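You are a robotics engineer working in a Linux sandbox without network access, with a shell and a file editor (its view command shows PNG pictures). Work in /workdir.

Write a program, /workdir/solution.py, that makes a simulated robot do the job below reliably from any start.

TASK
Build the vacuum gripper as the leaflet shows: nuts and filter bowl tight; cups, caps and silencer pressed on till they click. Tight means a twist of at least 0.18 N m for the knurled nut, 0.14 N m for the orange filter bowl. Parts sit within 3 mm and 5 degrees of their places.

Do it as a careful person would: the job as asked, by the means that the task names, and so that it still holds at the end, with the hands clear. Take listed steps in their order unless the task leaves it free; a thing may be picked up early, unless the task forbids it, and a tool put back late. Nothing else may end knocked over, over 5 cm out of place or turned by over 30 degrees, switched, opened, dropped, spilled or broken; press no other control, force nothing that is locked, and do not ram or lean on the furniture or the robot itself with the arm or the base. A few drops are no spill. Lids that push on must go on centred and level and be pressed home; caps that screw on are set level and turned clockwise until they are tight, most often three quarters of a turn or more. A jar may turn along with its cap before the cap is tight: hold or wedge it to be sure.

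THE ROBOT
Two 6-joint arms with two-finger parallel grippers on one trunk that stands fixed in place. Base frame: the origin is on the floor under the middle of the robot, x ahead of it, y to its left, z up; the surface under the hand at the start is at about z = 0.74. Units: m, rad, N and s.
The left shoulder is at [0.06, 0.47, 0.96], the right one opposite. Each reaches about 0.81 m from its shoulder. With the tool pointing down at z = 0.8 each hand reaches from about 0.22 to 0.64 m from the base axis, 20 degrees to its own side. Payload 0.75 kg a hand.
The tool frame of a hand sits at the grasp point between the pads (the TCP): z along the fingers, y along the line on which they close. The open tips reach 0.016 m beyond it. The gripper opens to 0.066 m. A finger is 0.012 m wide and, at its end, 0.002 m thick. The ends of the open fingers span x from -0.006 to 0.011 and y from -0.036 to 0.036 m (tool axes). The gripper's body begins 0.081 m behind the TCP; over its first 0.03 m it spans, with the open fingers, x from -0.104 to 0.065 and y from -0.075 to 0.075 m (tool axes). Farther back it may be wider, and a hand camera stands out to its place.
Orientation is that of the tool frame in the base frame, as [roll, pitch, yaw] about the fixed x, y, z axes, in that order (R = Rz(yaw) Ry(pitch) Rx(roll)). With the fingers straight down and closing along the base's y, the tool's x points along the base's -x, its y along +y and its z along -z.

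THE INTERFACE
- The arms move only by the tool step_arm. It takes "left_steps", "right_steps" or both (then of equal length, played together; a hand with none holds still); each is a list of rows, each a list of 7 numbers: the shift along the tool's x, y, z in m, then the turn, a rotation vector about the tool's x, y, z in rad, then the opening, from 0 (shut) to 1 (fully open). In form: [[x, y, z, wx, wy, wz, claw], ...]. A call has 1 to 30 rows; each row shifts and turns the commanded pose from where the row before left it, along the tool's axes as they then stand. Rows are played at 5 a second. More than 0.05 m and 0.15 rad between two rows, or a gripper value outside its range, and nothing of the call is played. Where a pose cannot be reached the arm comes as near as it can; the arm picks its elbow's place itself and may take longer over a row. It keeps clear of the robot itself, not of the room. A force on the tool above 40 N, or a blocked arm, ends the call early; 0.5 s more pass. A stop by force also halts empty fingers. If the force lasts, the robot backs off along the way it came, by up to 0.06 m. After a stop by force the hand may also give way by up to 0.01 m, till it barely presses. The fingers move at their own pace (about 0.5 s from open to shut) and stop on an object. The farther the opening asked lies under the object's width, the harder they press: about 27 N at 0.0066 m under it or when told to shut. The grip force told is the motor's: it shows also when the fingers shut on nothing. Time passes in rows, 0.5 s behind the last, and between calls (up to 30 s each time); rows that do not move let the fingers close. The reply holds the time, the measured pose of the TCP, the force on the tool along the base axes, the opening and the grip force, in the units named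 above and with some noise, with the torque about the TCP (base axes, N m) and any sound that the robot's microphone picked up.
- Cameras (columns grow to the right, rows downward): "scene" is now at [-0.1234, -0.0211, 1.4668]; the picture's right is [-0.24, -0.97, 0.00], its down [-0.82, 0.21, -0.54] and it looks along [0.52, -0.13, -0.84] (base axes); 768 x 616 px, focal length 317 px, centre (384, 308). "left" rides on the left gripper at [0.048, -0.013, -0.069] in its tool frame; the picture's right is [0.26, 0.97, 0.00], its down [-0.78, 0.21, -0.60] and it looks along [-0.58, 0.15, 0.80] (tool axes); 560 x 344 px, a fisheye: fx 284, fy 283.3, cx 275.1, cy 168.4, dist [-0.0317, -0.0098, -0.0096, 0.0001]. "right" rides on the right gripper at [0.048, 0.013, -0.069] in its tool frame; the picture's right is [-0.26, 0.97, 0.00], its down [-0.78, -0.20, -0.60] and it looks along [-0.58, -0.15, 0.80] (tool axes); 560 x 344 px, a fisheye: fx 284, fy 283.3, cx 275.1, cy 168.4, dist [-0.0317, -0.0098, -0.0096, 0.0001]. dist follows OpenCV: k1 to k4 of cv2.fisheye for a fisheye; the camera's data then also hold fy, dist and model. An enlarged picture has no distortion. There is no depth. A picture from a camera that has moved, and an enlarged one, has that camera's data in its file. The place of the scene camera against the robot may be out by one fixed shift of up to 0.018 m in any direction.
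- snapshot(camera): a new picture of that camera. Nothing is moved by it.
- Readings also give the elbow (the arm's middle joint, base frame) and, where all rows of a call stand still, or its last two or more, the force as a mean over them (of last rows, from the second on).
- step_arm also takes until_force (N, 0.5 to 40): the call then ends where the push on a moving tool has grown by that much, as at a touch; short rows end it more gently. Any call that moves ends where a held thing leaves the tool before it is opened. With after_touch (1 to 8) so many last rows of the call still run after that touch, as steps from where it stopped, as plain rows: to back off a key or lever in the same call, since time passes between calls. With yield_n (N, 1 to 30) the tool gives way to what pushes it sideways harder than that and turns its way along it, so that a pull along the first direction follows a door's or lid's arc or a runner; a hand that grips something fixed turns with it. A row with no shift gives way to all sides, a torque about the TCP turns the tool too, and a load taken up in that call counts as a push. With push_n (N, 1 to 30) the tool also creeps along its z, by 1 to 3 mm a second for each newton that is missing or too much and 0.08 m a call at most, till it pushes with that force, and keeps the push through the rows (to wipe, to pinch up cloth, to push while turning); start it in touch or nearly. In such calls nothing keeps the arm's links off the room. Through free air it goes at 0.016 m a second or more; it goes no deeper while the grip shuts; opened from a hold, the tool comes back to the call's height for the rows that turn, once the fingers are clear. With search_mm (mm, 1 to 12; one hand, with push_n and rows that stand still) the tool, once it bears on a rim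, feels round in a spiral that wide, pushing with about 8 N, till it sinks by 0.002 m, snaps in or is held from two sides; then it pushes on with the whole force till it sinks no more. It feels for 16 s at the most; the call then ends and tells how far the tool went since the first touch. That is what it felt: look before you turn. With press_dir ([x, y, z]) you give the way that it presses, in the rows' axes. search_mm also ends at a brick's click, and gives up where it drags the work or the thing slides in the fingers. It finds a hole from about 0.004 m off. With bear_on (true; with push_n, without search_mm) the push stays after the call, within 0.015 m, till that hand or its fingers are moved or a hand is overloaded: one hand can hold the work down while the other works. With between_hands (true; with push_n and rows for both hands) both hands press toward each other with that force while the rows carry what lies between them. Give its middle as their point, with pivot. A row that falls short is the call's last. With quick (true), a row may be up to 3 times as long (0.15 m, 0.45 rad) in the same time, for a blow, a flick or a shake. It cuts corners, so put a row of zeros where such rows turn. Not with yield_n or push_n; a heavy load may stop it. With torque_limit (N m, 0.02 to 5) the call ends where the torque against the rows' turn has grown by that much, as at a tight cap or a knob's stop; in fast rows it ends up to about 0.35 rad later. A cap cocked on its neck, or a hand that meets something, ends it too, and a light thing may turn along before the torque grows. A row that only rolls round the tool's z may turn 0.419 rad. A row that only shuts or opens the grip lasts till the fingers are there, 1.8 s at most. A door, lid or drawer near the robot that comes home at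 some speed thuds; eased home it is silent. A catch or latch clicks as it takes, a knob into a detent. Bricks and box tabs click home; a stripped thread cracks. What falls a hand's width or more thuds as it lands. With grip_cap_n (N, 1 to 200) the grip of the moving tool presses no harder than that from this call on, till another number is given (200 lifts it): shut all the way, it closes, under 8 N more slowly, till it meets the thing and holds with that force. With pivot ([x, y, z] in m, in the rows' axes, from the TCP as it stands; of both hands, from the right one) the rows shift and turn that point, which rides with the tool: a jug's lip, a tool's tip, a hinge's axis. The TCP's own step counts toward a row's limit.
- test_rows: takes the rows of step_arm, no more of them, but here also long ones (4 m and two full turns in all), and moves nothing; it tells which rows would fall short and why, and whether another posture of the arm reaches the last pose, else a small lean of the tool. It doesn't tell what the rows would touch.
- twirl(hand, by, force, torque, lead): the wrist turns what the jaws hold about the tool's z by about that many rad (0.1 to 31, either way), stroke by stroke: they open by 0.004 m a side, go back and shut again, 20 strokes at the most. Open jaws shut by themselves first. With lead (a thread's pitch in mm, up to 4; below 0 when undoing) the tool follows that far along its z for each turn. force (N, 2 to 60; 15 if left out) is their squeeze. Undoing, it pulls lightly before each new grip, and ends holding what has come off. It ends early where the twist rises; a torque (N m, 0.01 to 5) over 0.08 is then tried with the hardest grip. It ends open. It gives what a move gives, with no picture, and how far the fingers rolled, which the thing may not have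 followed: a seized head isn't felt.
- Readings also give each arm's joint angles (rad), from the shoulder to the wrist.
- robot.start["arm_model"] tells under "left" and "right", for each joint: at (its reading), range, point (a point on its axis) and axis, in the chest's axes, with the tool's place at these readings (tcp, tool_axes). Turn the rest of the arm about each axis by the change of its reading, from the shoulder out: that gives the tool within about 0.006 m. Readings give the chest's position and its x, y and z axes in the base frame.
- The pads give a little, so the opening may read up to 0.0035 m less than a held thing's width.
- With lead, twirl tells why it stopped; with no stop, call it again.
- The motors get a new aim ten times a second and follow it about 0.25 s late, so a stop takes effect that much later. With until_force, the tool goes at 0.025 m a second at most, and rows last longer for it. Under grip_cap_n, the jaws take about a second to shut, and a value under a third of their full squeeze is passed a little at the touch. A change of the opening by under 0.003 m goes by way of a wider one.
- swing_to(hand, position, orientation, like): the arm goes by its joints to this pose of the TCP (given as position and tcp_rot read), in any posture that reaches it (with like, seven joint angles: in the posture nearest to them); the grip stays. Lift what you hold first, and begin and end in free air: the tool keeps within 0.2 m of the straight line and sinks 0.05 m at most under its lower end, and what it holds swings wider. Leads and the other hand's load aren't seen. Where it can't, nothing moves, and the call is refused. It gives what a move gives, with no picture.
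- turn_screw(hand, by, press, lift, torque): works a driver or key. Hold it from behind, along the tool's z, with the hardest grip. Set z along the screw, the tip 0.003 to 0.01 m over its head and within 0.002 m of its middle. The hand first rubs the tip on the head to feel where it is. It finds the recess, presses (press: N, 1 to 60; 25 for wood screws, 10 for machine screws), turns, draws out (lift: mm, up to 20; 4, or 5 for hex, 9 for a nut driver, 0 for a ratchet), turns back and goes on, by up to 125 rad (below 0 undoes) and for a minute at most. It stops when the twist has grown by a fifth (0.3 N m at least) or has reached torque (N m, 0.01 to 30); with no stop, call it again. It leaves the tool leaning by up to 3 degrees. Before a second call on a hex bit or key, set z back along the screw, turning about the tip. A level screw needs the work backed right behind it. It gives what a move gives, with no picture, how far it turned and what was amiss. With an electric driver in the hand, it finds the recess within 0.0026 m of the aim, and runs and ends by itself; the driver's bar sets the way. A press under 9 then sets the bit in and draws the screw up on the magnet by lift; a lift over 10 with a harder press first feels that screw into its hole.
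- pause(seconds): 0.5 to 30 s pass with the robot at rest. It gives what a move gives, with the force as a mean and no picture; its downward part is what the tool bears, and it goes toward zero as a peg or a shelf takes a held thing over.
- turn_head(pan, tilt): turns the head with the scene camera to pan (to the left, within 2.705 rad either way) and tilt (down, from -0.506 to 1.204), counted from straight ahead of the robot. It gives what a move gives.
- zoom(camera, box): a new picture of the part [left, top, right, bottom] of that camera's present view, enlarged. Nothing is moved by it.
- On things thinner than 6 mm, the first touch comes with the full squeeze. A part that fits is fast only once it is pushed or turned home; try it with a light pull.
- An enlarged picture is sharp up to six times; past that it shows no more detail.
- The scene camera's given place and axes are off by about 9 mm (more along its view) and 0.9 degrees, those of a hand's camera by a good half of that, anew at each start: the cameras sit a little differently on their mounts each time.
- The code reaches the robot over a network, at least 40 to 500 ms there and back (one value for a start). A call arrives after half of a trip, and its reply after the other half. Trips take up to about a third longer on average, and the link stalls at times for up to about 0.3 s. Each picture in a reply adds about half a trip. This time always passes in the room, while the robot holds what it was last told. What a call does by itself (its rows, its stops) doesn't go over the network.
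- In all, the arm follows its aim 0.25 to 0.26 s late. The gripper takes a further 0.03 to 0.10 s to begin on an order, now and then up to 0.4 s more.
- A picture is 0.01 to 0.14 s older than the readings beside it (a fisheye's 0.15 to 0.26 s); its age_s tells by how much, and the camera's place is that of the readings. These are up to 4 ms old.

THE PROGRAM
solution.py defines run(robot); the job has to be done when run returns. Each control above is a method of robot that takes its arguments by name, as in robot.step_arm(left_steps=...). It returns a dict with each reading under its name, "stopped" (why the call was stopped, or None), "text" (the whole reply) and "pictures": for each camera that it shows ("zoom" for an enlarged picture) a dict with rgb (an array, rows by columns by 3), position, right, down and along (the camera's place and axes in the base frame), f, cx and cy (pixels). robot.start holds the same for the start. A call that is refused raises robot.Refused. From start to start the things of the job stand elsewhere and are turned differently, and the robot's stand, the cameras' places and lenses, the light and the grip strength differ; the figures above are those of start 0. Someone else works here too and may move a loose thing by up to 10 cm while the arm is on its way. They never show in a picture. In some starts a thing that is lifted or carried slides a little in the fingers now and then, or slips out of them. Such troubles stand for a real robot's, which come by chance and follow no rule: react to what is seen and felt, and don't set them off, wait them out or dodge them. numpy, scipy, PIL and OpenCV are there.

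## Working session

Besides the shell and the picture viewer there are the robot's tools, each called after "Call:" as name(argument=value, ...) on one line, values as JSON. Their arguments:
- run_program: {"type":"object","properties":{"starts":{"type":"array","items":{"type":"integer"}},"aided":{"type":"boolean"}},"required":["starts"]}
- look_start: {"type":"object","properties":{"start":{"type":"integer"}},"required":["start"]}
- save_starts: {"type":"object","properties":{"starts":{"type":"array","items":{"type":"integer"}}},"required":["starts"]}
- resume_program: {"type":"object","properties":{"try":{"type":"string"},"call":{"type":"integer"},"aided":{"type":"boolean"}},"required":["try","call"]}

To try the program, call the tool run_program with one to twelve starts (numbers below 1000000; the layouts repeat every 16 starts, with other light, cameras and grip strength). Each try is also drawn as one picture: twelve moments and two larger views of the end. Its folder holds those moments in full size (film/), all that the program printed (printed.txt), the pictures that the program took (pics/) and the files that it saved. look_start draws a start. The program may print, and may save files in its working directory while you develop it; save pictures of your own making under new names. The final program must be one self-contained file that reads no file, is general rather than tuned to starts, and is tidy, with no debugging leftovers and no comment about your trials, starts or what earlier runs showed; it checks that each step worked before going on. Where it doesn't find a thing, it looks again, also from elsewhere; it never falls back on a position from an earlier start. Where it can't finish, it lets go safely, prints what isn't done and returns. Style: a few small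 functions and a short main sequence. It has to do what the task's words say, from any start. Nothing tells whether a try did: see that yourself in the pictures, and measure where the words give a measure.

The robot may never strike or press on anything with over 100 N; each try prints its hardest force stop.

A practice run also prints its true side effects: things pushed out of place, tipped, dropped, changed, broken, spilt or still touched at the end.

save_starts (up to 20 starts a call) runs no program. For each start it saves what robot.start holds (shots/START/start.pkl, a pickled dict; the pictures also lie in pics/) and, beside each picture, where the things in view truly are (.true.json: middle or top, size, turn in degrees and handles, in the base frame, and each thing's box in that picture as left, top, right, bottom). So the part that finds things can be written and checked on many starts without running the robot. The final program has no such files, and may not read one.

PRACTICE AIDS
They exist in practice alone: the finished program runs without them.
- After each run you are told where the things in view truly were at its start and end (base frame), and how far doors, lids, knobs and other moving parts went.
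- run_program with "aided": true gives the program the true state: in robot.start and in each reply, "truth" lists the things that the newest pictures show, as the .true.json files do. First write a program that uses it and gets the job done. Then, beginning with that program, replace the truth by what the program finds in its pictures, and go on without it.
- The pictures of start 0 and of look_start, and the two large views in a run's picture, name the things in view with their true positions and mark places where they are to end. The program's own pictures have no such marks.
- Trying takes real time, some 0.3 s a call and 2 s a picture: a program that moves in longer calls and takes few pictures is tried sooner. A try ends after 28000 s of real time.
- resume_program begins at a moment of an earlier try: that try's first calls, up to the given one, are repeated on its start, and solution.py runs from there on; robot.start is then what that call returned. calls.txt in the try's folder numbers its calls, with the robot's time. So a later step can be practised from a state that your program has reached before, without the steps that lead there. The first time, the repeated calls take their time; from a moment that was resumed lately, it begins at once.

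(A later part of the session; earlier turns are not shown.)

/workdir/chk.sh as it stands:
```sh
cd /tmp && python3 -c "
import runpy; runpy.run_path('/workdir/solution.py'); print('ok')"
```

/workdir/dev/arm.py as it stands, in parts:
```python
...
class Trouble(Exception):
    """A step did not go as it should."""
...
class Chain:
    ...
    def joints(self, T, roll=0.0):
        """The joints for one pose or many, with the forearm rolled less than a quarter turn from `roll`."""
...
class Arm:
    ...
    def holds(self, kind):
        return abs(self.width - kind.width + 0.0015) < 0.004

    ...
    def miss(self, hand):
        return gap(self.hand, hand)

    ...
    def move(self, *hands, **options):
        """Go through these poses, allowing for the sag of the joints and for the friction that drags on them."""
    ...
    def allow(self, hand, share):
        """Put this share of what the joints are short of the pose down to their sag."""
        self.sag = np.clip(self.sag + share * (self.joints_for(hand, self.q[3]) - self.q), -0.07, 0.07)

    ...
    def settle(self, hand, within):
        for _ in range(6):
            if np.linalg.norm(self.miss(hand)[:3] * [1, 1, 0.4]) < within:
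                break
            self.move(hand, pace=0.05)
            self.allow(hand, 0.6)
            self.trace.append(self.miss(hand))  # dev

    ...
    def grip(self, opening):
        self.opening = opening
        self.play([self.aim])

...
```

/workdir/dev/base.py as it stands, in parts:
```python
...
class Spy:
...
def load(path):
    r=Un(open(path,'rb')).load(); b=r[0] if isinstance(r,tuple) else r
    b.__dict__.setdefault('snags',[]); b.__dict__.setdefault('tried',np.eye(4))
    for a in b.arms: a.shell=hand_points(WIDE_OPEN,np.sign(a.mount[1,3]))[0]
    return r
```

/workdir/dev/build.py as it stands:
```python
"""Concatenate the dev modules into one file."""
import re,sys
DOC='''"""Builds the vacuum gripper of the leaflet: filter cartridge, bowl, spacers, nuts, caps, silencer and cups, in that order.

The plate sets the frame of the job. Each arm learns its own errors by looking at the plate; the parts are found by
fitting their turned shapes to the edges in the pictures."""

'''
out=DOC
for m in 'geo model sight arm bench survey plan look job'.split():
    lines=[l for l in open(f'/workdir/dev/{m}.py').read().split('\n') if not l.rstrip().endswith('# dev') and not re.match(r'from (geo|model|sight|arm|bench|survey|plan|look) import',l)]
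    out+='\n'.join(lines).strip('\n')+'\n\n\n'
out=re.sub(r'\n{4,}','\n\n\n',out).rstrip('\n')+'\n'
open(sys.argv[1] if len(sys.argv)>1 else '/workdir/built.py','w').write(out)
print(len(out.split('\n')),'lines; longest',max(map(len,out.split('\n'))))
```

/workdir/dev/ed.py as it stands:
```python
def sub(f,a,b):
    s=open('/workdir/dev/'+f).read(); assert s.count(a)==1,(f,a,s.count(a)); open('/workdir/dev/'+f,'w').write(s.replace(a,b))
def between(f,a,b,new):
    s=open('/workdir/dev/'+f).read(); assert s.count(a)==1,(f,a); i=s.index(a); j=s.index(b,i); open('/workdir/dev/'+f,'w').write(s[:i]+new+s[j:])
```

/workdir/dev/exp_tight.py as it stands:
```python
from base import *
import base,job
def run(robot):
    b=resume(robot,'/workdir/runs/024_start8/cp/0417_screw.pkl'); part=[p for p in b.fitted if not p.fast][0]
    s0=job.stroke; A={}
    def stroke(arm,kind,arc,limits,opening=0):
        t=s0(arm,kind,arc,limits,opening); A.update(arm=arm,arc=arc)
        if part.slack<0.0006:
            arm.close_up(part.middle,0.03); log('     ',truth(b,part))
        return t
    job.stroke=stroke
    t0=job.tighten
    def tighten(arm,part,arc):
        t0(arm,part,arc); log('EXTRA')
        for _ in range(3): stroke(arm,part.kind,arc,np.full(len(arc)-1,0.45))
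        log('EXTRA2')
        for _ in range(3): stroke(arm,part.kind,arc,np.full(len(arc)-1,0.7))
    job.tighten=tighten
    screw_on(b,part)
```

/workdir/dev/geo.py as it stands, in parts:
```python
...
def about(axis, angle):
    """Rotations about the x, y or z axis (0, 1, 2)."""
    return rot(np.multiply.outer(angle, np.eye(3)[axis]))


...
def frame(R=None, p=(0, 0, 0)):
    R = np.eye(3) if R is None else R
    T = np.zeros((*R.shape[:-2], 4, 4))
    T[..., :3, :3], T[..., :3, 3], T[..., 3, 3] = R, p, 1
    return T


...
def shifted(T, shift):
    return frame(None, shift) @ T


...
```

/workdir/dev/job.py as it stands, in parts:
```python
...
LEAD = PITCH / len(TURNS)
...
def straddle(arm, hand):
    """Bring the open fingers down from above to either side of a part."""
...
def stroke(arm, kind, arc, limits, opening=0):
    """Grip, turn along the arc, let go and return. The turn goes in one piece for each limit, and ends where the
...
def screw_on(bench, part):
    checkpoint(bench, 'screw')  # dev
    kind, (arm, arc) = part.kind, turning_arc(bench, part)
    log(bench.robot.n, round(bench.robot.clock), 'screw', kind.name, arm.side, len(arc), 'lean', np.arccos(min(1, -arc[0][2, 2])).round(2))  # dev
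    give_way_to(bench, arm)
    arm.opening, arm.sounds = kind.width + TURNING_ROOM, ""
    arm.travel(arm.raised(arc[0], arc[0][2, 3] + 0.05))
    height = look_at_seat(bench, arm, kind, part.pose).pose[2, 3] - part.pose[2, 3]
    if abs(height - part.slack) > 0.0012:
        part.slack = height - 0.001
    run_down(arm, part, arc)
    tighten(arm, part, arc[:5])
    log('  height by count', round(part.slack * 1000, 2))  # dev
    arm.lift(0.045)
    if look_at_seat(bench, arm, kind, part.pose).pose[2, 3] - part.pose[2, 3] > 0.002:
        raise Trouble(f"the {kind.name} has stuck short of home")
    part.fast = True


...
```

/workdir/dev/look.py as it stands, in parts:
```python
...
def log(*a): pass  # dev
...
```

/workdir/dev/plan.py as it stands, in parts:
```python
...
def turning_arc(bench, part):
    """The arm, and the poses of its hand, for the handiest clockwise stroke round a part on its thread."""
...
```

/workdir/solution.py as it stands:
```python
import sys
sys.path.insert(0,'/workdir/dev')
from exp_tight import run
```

```bash
cd /workdir; cat > /tmp/e.py <<'E'
import sys; sys.path.insert(0,'/workdir/dev')
from ed import *
between('job.py','def stroke(','def screw_on(','''def stroke(arm, kind, arc, pieces=1, limit=np.inf, opening=0):
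    """Grip, turn along the arc, let go and return. Gives the wrist's torque after each piece of the turn, which ends
    where that is over the limit."""
    arm.grip(opening)
    if opening == 0 and not arm.holds(kind):
        raise Trouble(f"the fingers missed the {kind.name}")
    tr = f'{arm.width * 1000:.1f}'  # dev
    torques = []
    for piece in np.array_split(np.arange(1, len(arc)), pieces):
        arm.move(*shifted(arc[piece], -0.002 * UP))
        torques.append(arm.torque[2])
        m = arm.miss(arc[piece[-1]]); tr += f' ({torques[-1]:.2f} {np.degrees(m[5]):.1f} xy{np.hypot(*m[:2]) * 1000:.1f} z{m[2] * 1000:.0f} F{np.hypot(*arm.force[:2]):.0f})'  # dev
        if torques[-1] > limit:
            break
    arm.grip(kind.width + TURNING_ROOM)
    arm.move(*arc[piece[-1] - 1:0:-3], arc[0], quick=True)
    arm.allow(arc[0], 0.5)
    log('  stroke', piece[-1], tr, 'back', (arm.miss(arc[0])[:3] * 1000).round(1))  # dev
    arm.settle(arc[0], 0.0025)
    arm.trace.clear()  # dev
    return np.array(torques)


def run_down(arm, part, arc):
    """Turn the part down its thread in long strokes, to just short of home."""
    straddle(arm, shifted(arc[0], UP * np.clip(part.slack - 0.002, 0, 0.006)))
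    while (count := min(len(arc) - 1, int((part.slack - 0.0003) / LEAD))) > 2:
        raised = shifted(arc[:count + 1], UP * np.clip(part.slack - 0.002, 0, 0.006))
        part.slack -= count * LEAD
        stroke(arm, part.kind, raised)


def tighten(arm, part, arc):
    """Turn in short strokes, with up to twice the twist asked for, till the part has borne that twist in four grips.
    A stroke with open fingers tells the friction in the joints."""
    kind, pieces, firm = part.kind, len(arc) - 1, 0
    friction = stroke(arm, kind, arc, pieces, opening=arm.opening).mean()
    for _ in range(40):
        twists = stroke(arm, kind, arc, pieces, friction + 2 * kind.twist) - friction
        part.slack -= len(twists) * LEAD
        firm += twists.max() > kind.twist and part.slack < 0.00015
        log('   twist', round(twists.max(), 2), 'FIRM' * int(twists.max() > kind.twist), round(part.slack * 1000, 2))  # dev
        if firm == 4:
            return
    raise Trouble(f"the {kind.name} does not come tight")


''')
E
python3 /tmp/e.py
grep -h "stroke 4  [34][0-9]\.[0-9] \|stroke 4  5" runs/024_start[268]/log.txt | grep -v " 32\.[0-9] " | cut -c1-160
```

```text
  stroke 4  52.8 (0.04 -0.2 xy1.6 z3 F24) (0.09 -0.4 xy0.8 z3 F23) (0.01 -0.2 xy0.5 z3 F22) (0.01 -0.4 xy0.2 z3 F20) back [-1.7  1.3 -0.9]
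  stroke 4  44.4 (0.02 -0.7 xy3.2 z4 F24) (0.05 -0.3 xy2.3 z3 F24) (0.03 -0.4 xy3.7 z3 F23) (0.03 -0.2 xy2.6 z4 F23) back [1.9 0.8 0.4]
  stroke 4  44.1 (0.02 -0.2 xy0.6 z4 F18) (0.00 -0.1 xy1.4 z5 F16) (0.01 -0.3 xy1.6 z3 F23) (0.00 -0.2 xy2.4 z3 F23) back [-0.2  0.8 -0.5]
  stroke 4  44.8 (0.08 -0.7 xy0.7 z4 F24) (0.09 -0.6 xy3.0 z3 F23) (0.07 -0.3 xy1.7 z3 F21) (0.04 -0.3 xy2.3 z4 F20) back [0.7 1.3 0.4]
  stroke 4  44.1 (-0.05 -0.2 xy1.3 z3 F12) (0.09 -0.2 xy1.2 z3 F3) (-0.06 -0.2 xy1.8 z3 F9) (0.05 -0.1 xy0.3 z3 F1) back [0.9 0.1 0.5]
  stroke 4  53.0 (0.04 -0.5 xy1.1 z4 F25) (-0.02 -0.2 xy1.0 z3 F21) (0.02 -0.6 xy0.3 z3 F22) (0.00 -0.4 xy1.7 z3 F21) back [-0.7  1.  -0.3]
  stroke 4  44.5 (0.04 -0.3 xy0.8 z4 F22) (0.02 -0.5 xy0.8 z4 F22) (-0.03 -0.4 xy0.9 z3 F22) (0.01 -0.3 xy1.5 z4 F21) back [1.5 0.4 0.9]
  stroke 4  44.9 (0.04 -0.5 xy4.5 z4 F24) (0.01 -0.3 xy5.3 z4 F24) (0.00 -0.1 xy4.1 z3 F23) (-0.02 -0.2 xy4.0 z3 F21) back [ 1.5  1.7 -0.5]
  stroke 4  44.5 (-0.02 -0.7 xy0.8 z3 F12) (-0.03 -0.3 xy0.4 z2 F5) (-0.04 -0.2 xy0.4 z2 F12) (0.05 -0.5 xy1.2 z2 F12) back [-0.5 -0.2  0.3]
  stroke 4  44.5 (0.11 -0.5 xy1.1 z4 F23) (0.07 -0.5 xy0.9 z2 F24) (0.04 -0.4 xy0.9 z3 F23) (0.03 -0.4 xy1.2 z2 F21) back [-0.1  0.4  0.2]
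  stroke 4  52.5 (0.05 -0.1 xy0.3 z5 F23) (0.01 -0.3 xy1.0 z5 F23) (0.00 -0.4 xy0.8 z4 F21) (0.01 -0.3 xy1.3 z4 F20) back [-1.3  0.4  0.5]
  stroke 4  44.4 (0.03 -0.2 xy1.2 z1 F19) (0.06 -0.4 xy0.4 z4 F22) (0.00 -0.1 xy0.7 z4 F21) (-0.01 -0.3 xy0.9 z3 F21) back [ 0.8 -0.1  1.7]
  stroke 4  44.4 (0.05 -0.2 xy0.7 z6 F23) (0.04 -0.4 xy1.4 z6 F21) (-0.03 -0.0 xy2.5 z5 F22) (-0.05 0.1 xy2.6 z5 F22) back [2.7 2.2 0.2]
  stroke 4  44.4 (-0.01 -0.4 xy0.7 z2 F8) (-0.02 -0.3 xy0.1 z2 F12) (-0.03 -0.2 xy1.1 z2 F6) (0.06 -0.4 xy0.6 z3 F9) back [0.9 0.9 2.3]
  stroke 4  44.0 (0.08 -0.7 xy0.2 z3 F22) (0.06 -0.5 xy0.4 z3 F21) (0.06 -0.7 xy0.5 z4 F21) (0.08 -0.7 xy1.3 z4 F20) back [ 1.2  0.9 -1. ]
```

```bash
cd /workdir; cp dev/wrapper.py.txt solution.py; sh chk.sh; python3 dev/build.py; python3 -m pyflakes built.py 2>&1 | head; mkdir -p bak/dev031 && cp dev/*.py bak/dev031/
```

```text
ok
1548 lines; longest 146
python3.13: No module named pyflakes
```

Call:
run_program(starts=[36,37,41,43], aided=false)

```text
start 36: the program ran to its end; ended at 2055 s after 1282 calls; force stops 0; side effects: none; picture: runs/031_start36/film.png
truly, at the start (base frame, m): blue spacer middle [0.598, 0.165, 0.756], turned -101.0 degrees; blue spacer middle [0.398, 0.206, 0.756], turned 87.0 degrees; blue spacer middle [0.374, -0.135, 0.756], turned -90.0 degrees; blue spacer middle [0.353, -0.305, 0.756], turned 58.0 degrees; filter cartridge middle [0.584, 0.129, 0.761], turned 115.0 degrees; knurled nut middle [0.333, -0.208, 0.754], turned -128.0 degrees; suction cup middle [0.528, -0.338, 0.761], turned 111.0 degrees; knurled nut middle [0.343, 0.035, 0.754], turned 178.0 degrees; suction cup middle [0.598, -0.427, 0.761], turned -111.0 degrees; knurled nut middle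 [0.342, 0.182, 0.754], turned -141.0 degrees; suction cup middle [0.414, -0.5, 0.761], turned -10.0 degrees; knurled nut middle [0.515, 0.174, 0.754], turned 140.0 degrees; suction cup middle [0.402, -0.409, 0.761], turned -101.0 degrees; red blanking cap middle [0.456, -0.443, 0.756], turned 161.0 degrees; red blanking cap middle [0.572, -0.169, 0.756], turned -151.0 degrees; orange filter bowl middle [0.325, -0.101, 0.764], turned -15.0 degrees
truly, at the end (base frame, m): blue spacer middle [0.447, -0.244, 0.774], turned -41.0 degrees; blue spacer middle [0.523, -0.244, 0.774], turned -33.0 degrees; knurled nut middle [0.523, -0.244, 0.788], turned 137.0 degrees; suction cup middle [0.447, -0.094, 0.809], turned 116.0 degrees; knurled nut middle [0.523, -0.094, 0.788], turned 174.0 degrees; suction cup middle [0.523, -0.244, 0.809], turned -26.0 degrees; knurled nut middle [0.447, -0.094, 0.788], turned -47.0 degrees; suction cup middle [0.523, -0.094, 0.809], turned 108.0 degrees; knurled nut middle [0.447, -0.244, 0.788], turned -82.0 degrees; suction cup middle [0.447, -0.244, 0.809], turned 33.0 degrees; red blanking cap middle [0.529, -0.169, 0.778], turned 122.0 degrees; red blanking cap middle [0.441, -0.169, 0.778], turned -84.0 degrees; orange filter bowl middle [0.485, -0.141, 0.783], turned -103.0 degrees; bronze silencer middle [0.485, -0.199, 0.785], turned 21.0 degrees; address label middle [0.564, -0.67, 0.815], turned -90.0 degrees; brown mailer left inner wall middle [0.435, -0.806, 0.741], turned to 0.0 degrees (shut 90.0, open 0.0)
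truly, parts that move: brown mailer left inner wall turns from 90 (shut) to 0 (open) degrees: 0 at the start, 0 to 0 on the way, 0 at the end
Looking again, because the nut is not where it was.
The vacuum gripper is built.

start 37: the program ran to its end; ended at 2772 s after 1395 calls; force stops 0; side effects: none; picture: runs/031_start37/film.png
truly, at the start (base frame, m): blue spacer middle [0.501, 0.278, 0.756], turned -105.0 degrees; blue spacer middle [0.454, 0.011, 0.756], turned -175.0 degrees; blue spacer middle [0.387, 0.263, 0.756], turned -84.0 degrees; blue spacer middle [0.611, 0.164, 0.748], turned -49.0 degrees; filter cartridge middle [0.446, 0.264, 0.761], turned -82.0 degrees; knurled nut middle [0.579, 0.11, 0.754], turned 75.0 degrees; suction cup middle [0.523, -0.307, 0.761], turned -112.0 degrees; knurled nut middle [0.479, 0.131, 0.754], turned 158.0 degrees; suction cup middle [0.43, -0.466, 0.761], turned -127.0 degrees; knurled nut middle [0.293, 0.101, 0.754], turned -175.0 degrees; suction cup middle [0.346, -0.046, 0.761], turned 153.0 degrees; knurled nut middle [0.594, -0.064, 0.754], turned 142.0 degrees; suction cup middle [0.69, -0.409, 0.753], turned 71.0 degrees; red blanking cap middle [0.419, -0.382, 0.756], turned -159.0 degrees; red blanking cap middle [0.353, -0.137, 0.756], turned -81.0 degrees; orange filter bowl middle [0.4, 0.158, 0.764], turned -38.0 degrees
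truly, at the end (base frame, m): blue spacer middle [0.524, -0.194, 0.774], turned 93.0 degrees; blue spacer middle [0.448, -0.193, 0.774], turned -111.0 degrees; knurled nut middle [0.449, -0.044, 0.788], turned 64.0 degrees; suction cup middle [0.449, -0.044, 0.809], turned -86.0 degrees; knurled nut middle [0.448, -0.194, 0.788], turned -74.0 degrees; suction cup middle [0.448, -0.194, 0.809], turned -98.0 degrees; knurled nut middle [0.525, -0.044, 0.788], turned 130.0 degrees; suction cup middle [0.524, -0.194, 0.809], turned 71.0 degrees; knurled nut middle [0.524, -0.194, 0.788], turned -152.0 degrees; suction cup middle [0.525, -0.044, 0.809], turned 108.0 degrees; red blanking cap middle [0.53, -0.119, 0.778], turned 155.0 degrees; red blanking cap middle [0.442, -0.119, 0.778], turned -44.0 degrees; orange filter bowl middle [0.486, -0.091, 0.783], turned 67.0 degrees; bronze silencer middle [0.486, -0.149, 0.785], turned 30.0 degrees; address label middle [0.564, -0.62, 0.815], turned -90.0 degrees; brown mailer left inner wall middle [0.435, -0.756, 0.741], turned to 0.0 degrees (shut 90.0, open 0.0)
truly, parts that move: brown mailer left inner wall turns from 90 (shut) to 0 (open) degrees: 0 at the start, 0 to 0 on the way, 0 at the end
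Looking again, because a pose was out of reach.
Looking again, because a pose was out of reach.
Looking again, because a pose was out of reach.
The vacuum gripper is built.

start 41: the program ran to its end; ended at 2570 s after 1303 calls; force stops 0; side effects: none; picture: runs/031_start41/film.png
truly, at the start (base frame, m): blue spacer middle [0.301, -0.146, 0.756], turned 127.0 degrees; blue spacer middle [0.486, 0.178, 0.756], turned -144.0 degrees; blue spacer middle [0.617, 0.108, 0.749], turned 87.0 degrees; blue spacer middle [0.404, 0.04, 0.756], turned 51.0 degrees; filter cartridge middle [0.341, -0.155, 0.761], turned -131.0 degrees; knurled nut middle [0.42, 0.198, 0.754], turned -120.0 degrees; suction cup middle [0.584, -0.385, 0.761], turned 159.0 degrees; knurled nut middle [0.536, -0.02, 0.754], turned -121.0 degrees; suction cup middle [0.365, -0.265, 0.761], turned -19.0 degrees; knurled nut middle [0.317, -0.074, 0.754], turned 122.0 degrees; suction cup middle [0.387, -0.093, 0.761], turned -165.0 degrees; knurled nut middle [0.54, 0.202, 0.754], turned -91.0 degrees; suction cup middle [0.339, -0.455, 0.761], turned -53.0 degrees; red blanking cap middle [0.477, -0.046, 0.756], turned -145.0 degrees; red blanking cap middle [0.478, -0.298, 0.756], turned -86.0 degrees; orange filter bowl middle [0.352, 0.154, 0.764], turned 158.0 degrees
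truly, at the end (base frame, m): blue spacer middle [0.523, -0.244, 0.774], turned -132.0 degrees; blue spacer middle [0.447, -0.244, 0.774], turned 67.0 degrees; knurled nut middle [0.447, -0.244, 0.788], turned -62.0 degrees; suction cup middle [0.523, -0.094, 0.809], turned -165.0 degrees; knurled nut middle [0.523, -0.094, 0.788], turned -120.0 degrees; suction cup middle [0.447, -0.244, 0.809], turned 103.0 degrees; knurled nut middle [0.523, -0.244, 0.788], turned 28.0 degrees; suction cup middle [0.523, -0.244, 0.809], turned -89.0 degrees; knurled nut middle [0.447, -0.094, 0.788], turned 125.0 degrees; suction cup middle [0.447, -0.094, 0.809], turned -120.0 degrees; red blanking cap middle [0.441, -0.169, 0.778], turned 124.0 degrees; red blanking cap middle [0.529, -0.169, 0.778], turned -127.0 degrees; orange filter bowl middle [0.485, -0.141, 0.783], turned -133.0 degrees; bronze silencer middle [0.485, -0.199, 0.785], turned -32.0 degrees; address label middle [0.564, -0.67, 0.815], turned -90.0 degrees; brown mailer left inner wall middle [0.435, -0.806, 0.741], turned to 0.0 degrees (shut 90.0, open 0.0)
truly, parts that move: brown mailer left inner wall turns from 90 (shut) to 0 (open) degrees: 0 at the start, 0 to 0 on the way, 0 at the end
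The vacuum gripper is built.

start 43: the program ran to its end; ended at 2483 s after 1324 calls; force stops 0; side effects: none; picture: runs/031_start43/film.png
truly, at the start (base frame, m): blue spacer middle [0.306, 0.148, 0.756], turned -14.0 degrees; blue spacer middle [0.381, -0.172, 0.756], turned 38.0 degrees; blue spacer middle [0.407, 0.109, 0.756], turned -144.0 degrees; blue spacer middle [0.381, 0.276, 0.756], turned 155.0 degrees; filter cartridge middle [0.479, 0.227, 0.761], turned 167.0 degrees; knurled nut middle [0.296, -0.209, 0.754], turned -91.0 degrees; suction cup middle [0.588, -0.361, 0.761], turned -151.0 degrees; knurled nut middle [0.311, -0.016, 0.754], turned 120.0 degrees; suction cup middle [0.59, -0.216, 0.761], turned -47.0 degrees; knurled nut middle [0.53, 0.226, 0.754], turned 153.0 degrees; suction cup middle [0.329, -0.413, 0.761], turned 90.0 degrees; knurled nut middle [0.584, -0.006, 0.754], turned 94.0 degrees; suction cup middle [0.452, -0.348, 0.761], turned 37.0 degrees; red blanking cap middle [0.313, -0.12, 0.756], turned 173.0 degrees; red blanking cap middle [0.352, -0.025, 0.756], turned -9.0 degrees; orange filter bowl middle [0.452, 0.161, 0.764], turned 149.0 degrees
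truly, at the end (base frame, m): blue spacer middle [0.523, -0.194, 0.774], turned -55.0 degrees; blue spacer middle [0.448, -0.194, 0.774], turned 64.0 degrees; knurled nut middle [0.524, -0.044, 0.788], turned 21.0 degrees; suction cup middle [0.523, -0.194, 0.809], turned -79.0 degrees; knurled nut middle [0.523, -0.194, 0.788], turned -56.0 degrees; suction cup middle [0.448, -0.044, 0.809], turned -38.0 degrees; knurled nut middle [0.448, -0.044, 0.788], turned 170.0 degrees; suction cup middle [0.447, -0.194, 0.809], turned 116.0 degrees; knurled nut middle [0.447, -0.194, 0.788], turned -179.0 degrees; suction cup middle [0.524, -0.044, 0.809], turned 164.0 degrees; red blanking cap middle [0.442, -0.119, 0.778], turned -125.0 degrees; red blanking cap middle [0.53, -0.119, 0.778], turned 23.0 degrees; orange filter bowl middle [0.486, -0.091, 0.783], turned -114.0 degrees; bronze silencer middle [0.486, -0.149, 0.785], turned 74.0 degrees; address label middle [0.564, -0.62, 0.815], turned -90.0 degrees; brown mailer left inner wall middle [0.435, -0.756, 0.741], turned to 0.0 degrees (shut 90.0, open 0.0)
truly, parts that move: brown mailer left inner wall turns from 90 (shut) to 0 (open) degrees: 0 at the start, 0 to 0 on the way, 0 at the end
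The vacuum gripper is built.
```

```bash
cd /workdir; for s in 36 37 41 43; do echo == $s; grep -E "TROUBLE|NOT IN|stock|# .*step_arm.*(reach|stopped|thud|pop|crack)" runs/031_start$s/log.txt | cut -c1-260; grep -E "FIRM|height by" runs/031_start$s/log.txt | awk '{printf "%s ", ($1=="twist")? $2 : "|"$4"|"}'; echo; done
```

```text
== 36
stock 0 17 []
TROUBLE 874 the nut is not where it was 
stock 9 8 []
  NOT IN [-1.31  0.94 -9.39] 
stock 17 0 []
0.32 0.72 0.66 0.74 |-0.12| 0.38 0.41 0.43 0.45 |-0.44| 0.38 0.41 0.44 0.41 |-0.16| 0.49 0.41 0.38 0.39 |-0.31| 0.25 0.6 0.56 0.5 |-0.31| 
== 37
stock 0 16 []
   # 198 step_arm {}  | right hand out of reach, approached as far as the arm can: row 1 (row 1: the arm can't take that pose from this posture; short by 0.0 m and 0.07 rad)
TROUBLE 198 a pose was out of reach 
stock 2 14 []
   # 234 step_arm {}  | right hand out of reach, approached as far as the arm can: row 1 (row 1: the arm can't take that pose from this posture; short by 0.0 m and 0.07 rad)
TROUBLE 234 a pose was out of reach 
stock 2 14 [('spacer', (0.54, 0.79), 0.7)]
   # 267 step_arm {}  | right hand out of reach, approached as far as the arm can: row 1 (row 1: the arm can't take that pose from this posture; short by 0.0 m and 0.087 rad)
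TROUBLE 267 a pose was out of reach 
stock 2 15 [('spacer', (0.54, 0.77), 0.7)]
stock 17 0 []
0.84 0.84 0.82 0.88 |-0.06| 0.39 0.52 0.39 0.41 |-0.25| 0.43 0.45 0.4 0.42 |-0.16| 0.44 0.37 0.42 0.48 |-0.22| 0.49 0.4 0.46 0.4 |-0.34| 
== 41
stock 0 17 [('spacer', (0.55, 0.99), 0.06)]
  NOT IN [-2.06  1.41 -9.59] 
  NOT IN [-0.44 -0.52 -8.49] 
  NOT IN [-1.17  0.66 -9.76] 
  NOT IN [-3.21  0.1  -9.66] 
stock 17 0 []
0.15 0.32 0.39 0.6 |-0.09| 0.48 0.38 0.38 0.42 |-0.22| 0.4 0.4 0.49 0.49 |-0.16| 0.35 0.36 0.37 0.36 |-0.22| 0.44 0.5 0.49 0.36 |-0.37| 
== 43
stock 0 16 []
stock 17 0 []
0.3 0.28 0.3 0.52 |-0.22| 0.24 0.3 0.34 0.22 |-0.62| 0.26 0.3 0.26 0.31 |-0.69| 0.31 0.31 0.29 0.38 |-0.56| 0.28 0.26 0.26 0.22 |-0.5| 
```

View /workdir/runs/031_start37/film.png

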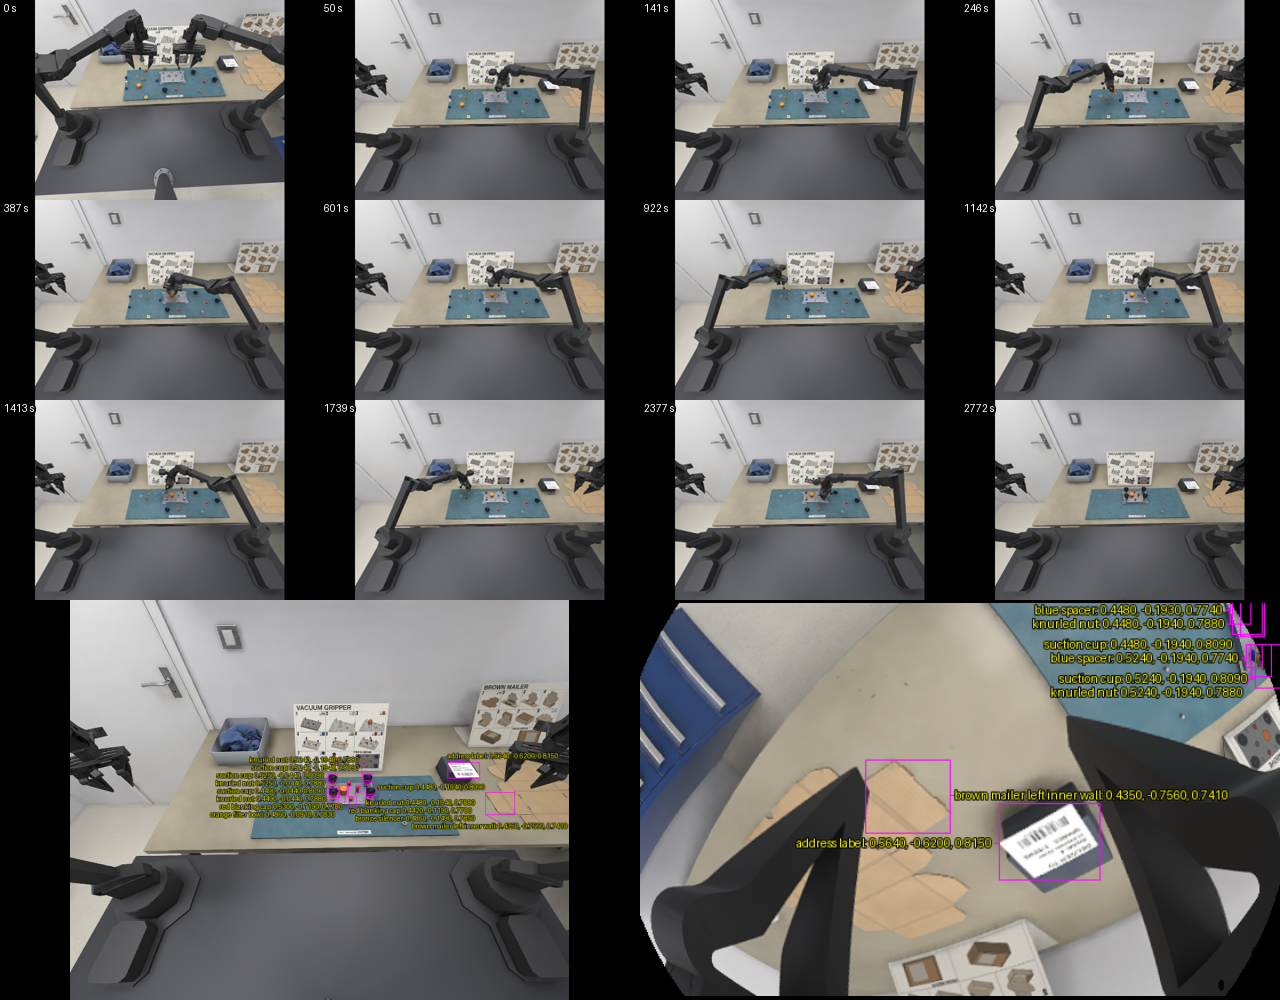

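```bash
cd /workdir; grep -n -B14 -A3 "TROUBLE" runs/031_start37/log.txt | grep -v "fitted\|stroke" | cut -c1-240; grep -E "^[0-9]+ [0-9]+ " runs/031_start37/log.txt | cut -c1-120
```

```text
51-  seat view 0.85 [ 0.04 -0.15  4.55] 
52-  straddle (-0.6 0.1 -4.0) (-0.1 0.6 -12.3 16.0 2) (0.2 1.0 -2.5 5.3 4) (0.9 0.5 4.0 0.0 2)
61-   twist 0.07  0.19
63-   twist 0.12  0.06
64-   # 198 step_arm {}  | right hand out of reach, approached as far as the arm can: row 1 (row 1: the arm can't take that pose from this posture; short by 0.0 m and 0.07 rad)
65:TROUBLE 198 a pose was out of reach 
66-  plate slid 0.82 [ 0.41  0.72  0.   -0.1  -0.05  0.41]
69-stock 2 14 []
70-  sweep 0.0 15
71-211 454 screw filter bowl right 18 lean 0.0
72-  plate view 0.82 [-0.65 -0.23  0.39] [ 0.01 -0.09 -0.09]
73-  seat view 0.7 [-0.05  0.15  0.02] 
74-  straddle (1.0 1.1 5.0) (-0.5 -0.4 -0.2) (-0.8 -0.8 -12.0 12.2 3) (0.6 -0.2 -4.2 5.0 2) (-1.2 -1.3 -2.1 0.0 3) (1.3 0.7 1.9 -2.1 2)
76-   # 234 step_arm {}  | right hand out of reach, approached as far as the arm can: row 1 (row 1: the arm can't take that pose from this posture; short by 0.0 m and 0.07 rad)
77:TROUBLE 234 a pose was out of reach 
78-  plate slid 0.81 [ 0.1   0.15 -0.   -0.01 -0.08 -4.84]
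81-stock 2 14 [('spacer', (0.54, 0.79), 0.7)]
82-  sweep 0.0 15
83-247 523 screw filter bowl right 18 lean 0.0
84-  plate view 0.85 [-0.12  0.11  0.02] [ 0.14 -0.04  0.25]
85-  seat view 0.71 [-0.06 -0.18  0.24] 
86-  straddle (0.8 0.3 3.1) (0.6 0.3 -7.9 8.9 3) (0.6 -0.1 -0.7 0.9 3)
88-   # 267 step_arm {}  | right hand out of reach, approached as far as the arm can: row 1 (row 1: the arm can't take that pose from this posture; short by 0.0 m and 0.087 rad)
89:TROUBLE 267 a pose was out of reach 
90-  plate slid 0.81 [ 0.14  0.16  0.    0.01 -0.06 -5.23]
64 143 filter cartridge left -0.6 final [-384.11  -39.25] [-28.   0.] 1.9
94 208 filter bowl left -0.6 final [-278.1   -85.11] [-28.   0.] 1.5
135 288 screw filter bowl right 24 lean 0.1
211 454 screw filter bowl right 18 lean 0.0
247 523 screw filter bowl right 18 lean 0.0
278 580 nut right 0.5 final [-56.18 108.74] [330.   32.5] 4.0
301 637 screw filter bowl right 22 lean 0.4
341 696 spacer right -0.3 final [-131.14  -30.78] [75. 38.] 1.9
381 772 spacer left 0.6 final [-398.2    16.05] [-75.  38.] 2.9
422 849 spacer left -0.3 final [-383.26  -97.82] [-75. -38.] 2.2
456 905 spacer left 0.9 relay [-283.19  120.41] [-160.  -137.5] 8.0
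459 914 spacer left 0.3 relay [-285.05  124.42] [-160.  -137.5] 6.4
486 967 spacer right -0.1 final [-160.09 -136.48] [ 75. -38.] 1.4
528 1045 nut right 0.0 final [330.61  33.47] [75. 38.] 1.3
560 1105 screw nut right 24 lean 0.0
672 1348 nut right -0.3 final [-221.18 -192.06] [-75.  38.] 2.1
702 1399 screw nut right 12 lean 0.4
863 1720 nut left 0.4 final [-230.19   93.71] [-75. -38.] 2.1
896 1779 screw nut right 24 lean 0.2
1009 2027 nut left 0.0 relay [-251.18   -6.14] [-160.  -167.5] 6.3
1036 2081 nut right 0.0 final [-159.28 -166.22] [ 75. -38.] 1.4
1072 2146 screw nut right 24 lean 0.0
1186 2387 cap right -0.1 final [262.2  -65.51] [ 0. 44.] 1.4
1215 2439 cap right 0.0 final [  17.   -131.65] [  0. -44.] 1.3
1242 2490 silencer right -0.2 final [69.   92.52] [30.  0.] 0.2
1270 2538 cup right 0.0 final [ -74.09 -138.63] [75. 38.] 0.0
1299 2589 cup right 0.4 final [289.16 205.42] [-75.  38.] 0.3
1327 2645 cup right 0.0 final [346.58 -54.21] [ 75. -38.] 0.0
1354 2692 cup right -0.1 final [187.22  38.81] [-75. -38.] 0.1
```

```bash
cd /workdir; grep -n -B4 -A1 "TROUBLE" runs/031_start36/log.txt | cut -c1-240; grep -E "^[0-9]+ [0-9]+ |NOT IN" runs/031_start41/log.txt | cut -c1-120; grep -B6 "NOT IN" runs/031_start41/log.txt | cut -c1-250 | tail -40
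```

```text
281-  plate view 0.85 [-0.19 -0.24  0.12] [ 0.11  0.08 -0.08]
282-  seat view 0.77 [ 0.2  -0.27  1.42] 
283-868 1362 nut left 0.0 relay [-343.97   29.71] [-170.  -167.5] 6.2
284-  part view 0.0 [ 2. -7. -0.] [-0.  0.  1.] [-0.  0.  1.] 
285:TROUBLE 874 the nut is not where it was 
286-  plate slid 0.84 [ 0.27  0.87  0.   -0.04 -0.13  0.77]
64 121 filter cartridge right 0.0 final [ -15.01 -143.95] [-28.   0.] 0.3
96 187 filter bowl right -0.6 final [-323.99 -132.95] [-28.   0.] 1.1
137 260 screw filter bowl right 24 lean 0.1
212 413 spacer right 0.0 final [ -24.03 -183.92] [75. 38.] 1.2
248 469 spacer right -0.2 final [-210.02  -80.9 ] [-75.  38.] 1.9
277 514 spacer left -0.6 final [-347.99    1.03] [-75. -38.] 2.8
310 582 spacer left -2.1 relay [-278.13  131.59] [-273.93 -140.53] 9.9
337 648 spacer right -0.9 final [-269.71 -147.32] [ 75. -38.] 3.9
343 666 spacer left 0.8 relay [-269.85 -147.22] [-180.  -167.5] 7.6
370 724 spacer right 0.0 final [-178.09 -166.05] [ 75. -38.] 1.2
413 799 nut right 0.0 final [ -96.02 -168.1 ] [75. 38.] 1.3
445 849 screw nut right 24 lean 0.0
555 1082 nut right -0.4 final [-150.02   50.71] [-75.  38.] 2.6
590 1143 screw nut right 18 lean 0.3
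714 1404 nut left -0.6 final [-371.83   54.64] [-75. -38.] 2.7
753 1481 screw nut right 24 lean 0.0
867 1732 nut left 0.0 relay [-367.91  -65.13] [-170.  -167.5] 6.2
895 1790 nut right 0.0 final [-168.69 -166.82] [ 75. -38.] 1.3
934 1868 screw nut right 24 lean 0.0
1051 2118 cap right 0.0 final [128.06  -6.86] [ 0. 44.] 1.2
  NOT IN [-2.06  1.41 -9.59] 
1088 2178 cap right -0.1 final [-124.     -7.86] [  0. -44.] 1.8
1121 2240 silencer right 0.0 final [301.22  -3.67] [30.  0.] 0.1
1147 2283 cup right 0.0 final [-76.96 -97.69] [75. 38.] 0.0
  NOT IN [-0.44 -0.52 -8.49] 
  NOT IN [-1.17  0.66 -9.76] 
1196 2372 cup right -0.2 final [215.27  99.55] [-75.  38.] 0.1
  NOT IN [-3.21  0.1  -9.66] 
1232 2442 cup right 0.0 final [  95.18 -119.6 ] [ 75. -38.] 0.0
1261 2500 cup right -0.1 final [ 285.34 -145.61] [-75. -38.] 0.0
  width 0.0151 held [0.11 0.28 9.93]
  load view [0.8  0.68 0.58] [-0.09 -0.07 -0.14] [ 0.01  0.01 -0.  ]
  plate view 0.88 [-0.13 -0.03 -0.21] [ 0.03 -0.01  0.03]
  moved 0.09
  over seat [-1.2 44.  27.6] 
  enter (-0.4 0.2 -17.8 17.6 -2) (0.1 1.5 -11.1 14.6 4) (-0.2 2.0 -7.1 8.1 3) (-1.8 1.7 -6.8 4.1 9) (-2.1 1.4 -6.6 1.1 12)
  NOT IN [-2.06  1.41 -9.59] 
--
  width 0.0382 held [-0.13 -0.26 11.  ]
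  load view [0.88 0.75 0.6 ] [ 0.11 -0.43  0.37] [ 0.5  -0.01 -0.  ]
  plate view 0.88 [-0.33  0.44  0.68] [-0.15 -0.18 -0.03]
  moved 0.06
  over seat [74.4 36.  52.2] 
  enter (1.5 0.9 -14.5 15.2 2) (-0.9 0.5 -12.5 11.5 2) (-0.8 1.1 -10.1 8.5 4) (0.2 -1.0 -7.6 5.5 4) (-0.2 -0.7 -5.0 2.5 6) (-0.4 -0.5 -4.5 -0.5 7)
  NOT IN [-0.44 -0.52 -8.49] 
  plate view 0.89 [-0.2   0.36  0.81] [-0.17 -0.18  0.02]
  load view [0.62 0.46 0.38] [-0.32 -0.    0.17] [-0.07 -0.55  0.  ]
  over seat [73.8 38.9 49.4] 
  enter (-0.7 -1.9 -13.7 12.4 -2) (0.1 -1.5 -11.4 9.4 5) (-0.3 1.4 -8.2 6.4 4) (-1.1 0.8 -5.9 3.4 3) (-1.2 0.7 -5.8 0.4 9)
  NOT IN [-1.17  0.66 -9.76] 
--
  width 0.038 held [-0.68 -0.07 10.69]
  load view [0.92 0.77 0.57] [ 0.07 -0.3   0.13] [0.19 0.78 0.  ]
  plate view 0.85 [-0.17 -0.05 -0.18] [-0.   -0.09  0.01]
  moved 0.08
  over seat [-76.   36.1  51.4] 
  enter (-0.8 0.7 -12.1 14.4 -1) (-1.3 0.4 -9.8 9.1 -2) (-1.2 0.7 -7.6 6.1 -2) (-1.9 0.5 -6.0 3.1 7) (-3.2 0.1 -5.7 0.1 11)
  NOT IN [-3.21  0.1  -9.66] 
```

```bash
cd /workdir; for s in 36 37 41 43; do echo == $s; grep -B1 -E "twist 0\.[5-9]|screw filter" runs/031_start$s/log.txt | grep -E "stroke|screw" | cut -c1-200; done; sed -n 56,64p runs/031_start37/log.txt | cut -c1-250;  sed -n 86,88p runs/031_start37/log.txt | cut -c1-250
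```

```text
== 36
161 242 screw filter bowl right 24 lean 0.0
  stroke 1 31.8 (0.74 -5.2 xy1.1 z-1 F2) back [ 0.5 -0.7 -0.6]
  stroke 1 31.8 (0.69 -5.0 xy0.7 z-1 F6) back [-1.1  0.1 -0.2]
  stroke 1 31.8 (0.77 -5.0 xy1.2 z-0 F6) back [-1.   0.6  0.3]
  stroke 2 25.2 (0.36 -2.8 xy0.2 z1 F11) (0.61 -3.7 xy0.2 z1 F7) back [0.5 0.6 1.7]
  stroke 2 25.5 (0.24 -1.8 xy0.5 z2 F6) (0.57 -3.6 xy0.6 z1 F11) back [-0.2 -0.2 -0.6]
  stroke 2 25.5 (0.26 -1.6 xy0.6 z0 F11) (0.51 -3.3 xy1.1 z0 F5) back [-0.   0.4  0.7]
== 37
135 288 screw filter bowl right 24 lean 0.1
211 454 screw filter bowl right 18 lean 0.0
247 523 screw filter bowl right 18 lean 0.0
301 637 screw filter bowl right 22 lean 0.4
  stroke 1 32.2 (0.87 -4.2 xy0.8 z0 F15) back [ 0.2  0.4 -0.1]
  stroke 1 31.8 (0.87 -4.5 xy0.5 z0 F16) back [ 1.  -0.1  0.2]
  stroke 1 31.8 (0.85 -4.3 xy0.7 z0 F17) back [ 0.6  0.  -0.4]
  stroke 1 31.8 (0.91 -4.0 xy1.2 z0 F18) back [-0.2 -0.3  0. ]
  stroke 2 25.5 (0.31 -2.4 xy2.2 z3 F20) (0.54 -3.7 xy2.3 z3 F1) back [-0.5 -0.5  0.7]
== 41
137 260 screw filter bowl right 24 lean 0.1
  stroke 1 32.5 (0.63 -3.8 xy1.7 z0 F15) back [-0.5 -0.5 -2.2]
  stroke 3 25.7 (0.28 -2.0 xy1.6 z2 F6) (0.21 -1.7 xy0.9 z2 F11) (0.52 -3.5 xy0.7 z2 F3) back [-0.6  0.5  0.4]
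== 43
142 271 screw filter bowl right 24 lean 0.1
  stroke 3 33.0 (0.19 -1.5 xy0.6 z0 F21) (0.25 -2.0 xy0.7 z1 F19) (0.53 -3.7 xy0.8 z1 F16) back [-0.5 -0.7 -1.7]
  stroke 23 32.5 (0.05 -0.6 xy1.0 z0 F17) back [0.1 0.9 0.1]
  stroke 23 32.9 (0.07 -0.2 xy0.7 z0 F19) back [-0.   0.2 -0.4]
  stroke 19 32.5 (0.01 -0.1 xy0.4 z-0 F20) back [-0.2  0.5 -0.3]
  stroke 4 52.5 (0.01 -0.3 xy0.5 z4 F23) (-0.01 -0.2 xy0.4 z3 F23) (0.04 -0.2 xy0.4 z3 F22) (-0.01 -0.2 xy1.0 z3 F22) back [-0.6 -0.5 -0.5]
  stroke 4 31.8 (0.05 -0.3 xy0.5 z-0 F18) (0.08 -0.6 xy0.6 z-0 F18) (0.01 -0.4 xy0.5 z-0 F18) (0.06 -0.3 xy0.4 z-0 F19) back [ 0.2 -0.6 -1.3]
   twist 0.07  0.19
  stroke 4 31.8 (0.05 -0.3 xy0.5 z-1 F18) (0.00 -0.4 xy0.6 z-1 F20) (0.06 -0.7 xy0.7 z-1 F18) (0.13 -1.3 xy0.6 z-1 F19) back [-0.5 -0.8  0.7]
   twist 0.12  0.06
   # 198 step_arm {}  | right hand out of reach, approached as far as the arm can: row 1 (row 1: the arm can't take that pose from this posture; short by 0.0 m and 0.07 rad)
  straddle (0.8 0.3 3.1) (0.6 0.3 -7.9 8.9 3) (0.6 -0.1 -0.7 0.9 3)
  stroke 4 52.8 (0.05 -0.3 xy0.6 z2 F13) (0.02 -0.1 xy0.9 z3 F14) (0.06 -0.0 xy0.9 z3 F16) (-0.01 -0.2 xy0.9 z3 F18) back [0.7 0.6 2.3]
   # 267 step_arm {}  | right hand out of reach, approached as far as the arm can: row 1 (row 1: the arm can't take that pose from this posture; short by 0.0 m and 0.087 rad)
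```

```bash
cd /workdir; cat > /tmp/e.py <<'E'
import sys; sys.path.insert(0,'/workdir/dev')
from ed import *
between('job.py','def tighten(','def screw_on(','''def tighten(arm, part, start):
    """Turn step by step till the part has borne its twist in four grips, or twice that twist in two. A stroke with open
    fingers tells the friction in the joints. The bowl comes tight at once, so its steps are small."""
    kind, pieces, firm = part.kind, 12 if part.kind is BOWL else 4, 0
    arc = part.pose @ frame(about(2, np.linspace(0, -np.pi / 6, pieces + 1))) @ inv(part.pose) @ start
    friction = stroke(arm, kind, arc, pieces, opening=arm.opening).mean()
    for _ in range(40):
        twists = stroke(arm, kind, arc, pieces, friction + 2 * kind.twist) - friction
        part.slack -= PITCH / 12 * len(twists) / pieces
        if part.slack < 0.00015:
            firm += np.clip(twists.max() // kind.twist, 0, 2)
        log('   twist', round(twists.max(), 2), 'FIRM' * int(twists.max() > kind.twist), round(part.slack * 1000, 2))  # dev
        if firm >= 4:
            return
    raise Trouble(f"the {kind.name} does not come tight")


''')
sub('job.py','tighten(arm, part, arc[:5])','tighten(arm, part, arc[0])')
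E
python3 /tmp/e.py; sh chk.sh; python3 - <<'E'
import sys,os
sys.path.insert(0,'/workdir/dev'); os.makedirs('/tmp/t_start0',exist_ok=True); os.chdir('/tmp/t_start0')
import base
from job import *
class R: start=None; Refused=Exception
base.SPY.append(base.Spy(R))
b=base.load('/workdir/runs/031_start37/cp/0301_screw.pkl'); part=[p for p in b.fitted if not p.fast][0]
arm,arc=turning_arc(b,part)
a2=part.pose @ frame(about(2, np.linspace(0, -np.pi / 6, 5))) @ inv(part.pose) @ arc[0]
print(abs(a2-arc[:5]).max(), LEAD*4, PITCH/12)
E
```

```text
ok
4.423544863740858e-16 0.000125 0.000125
```

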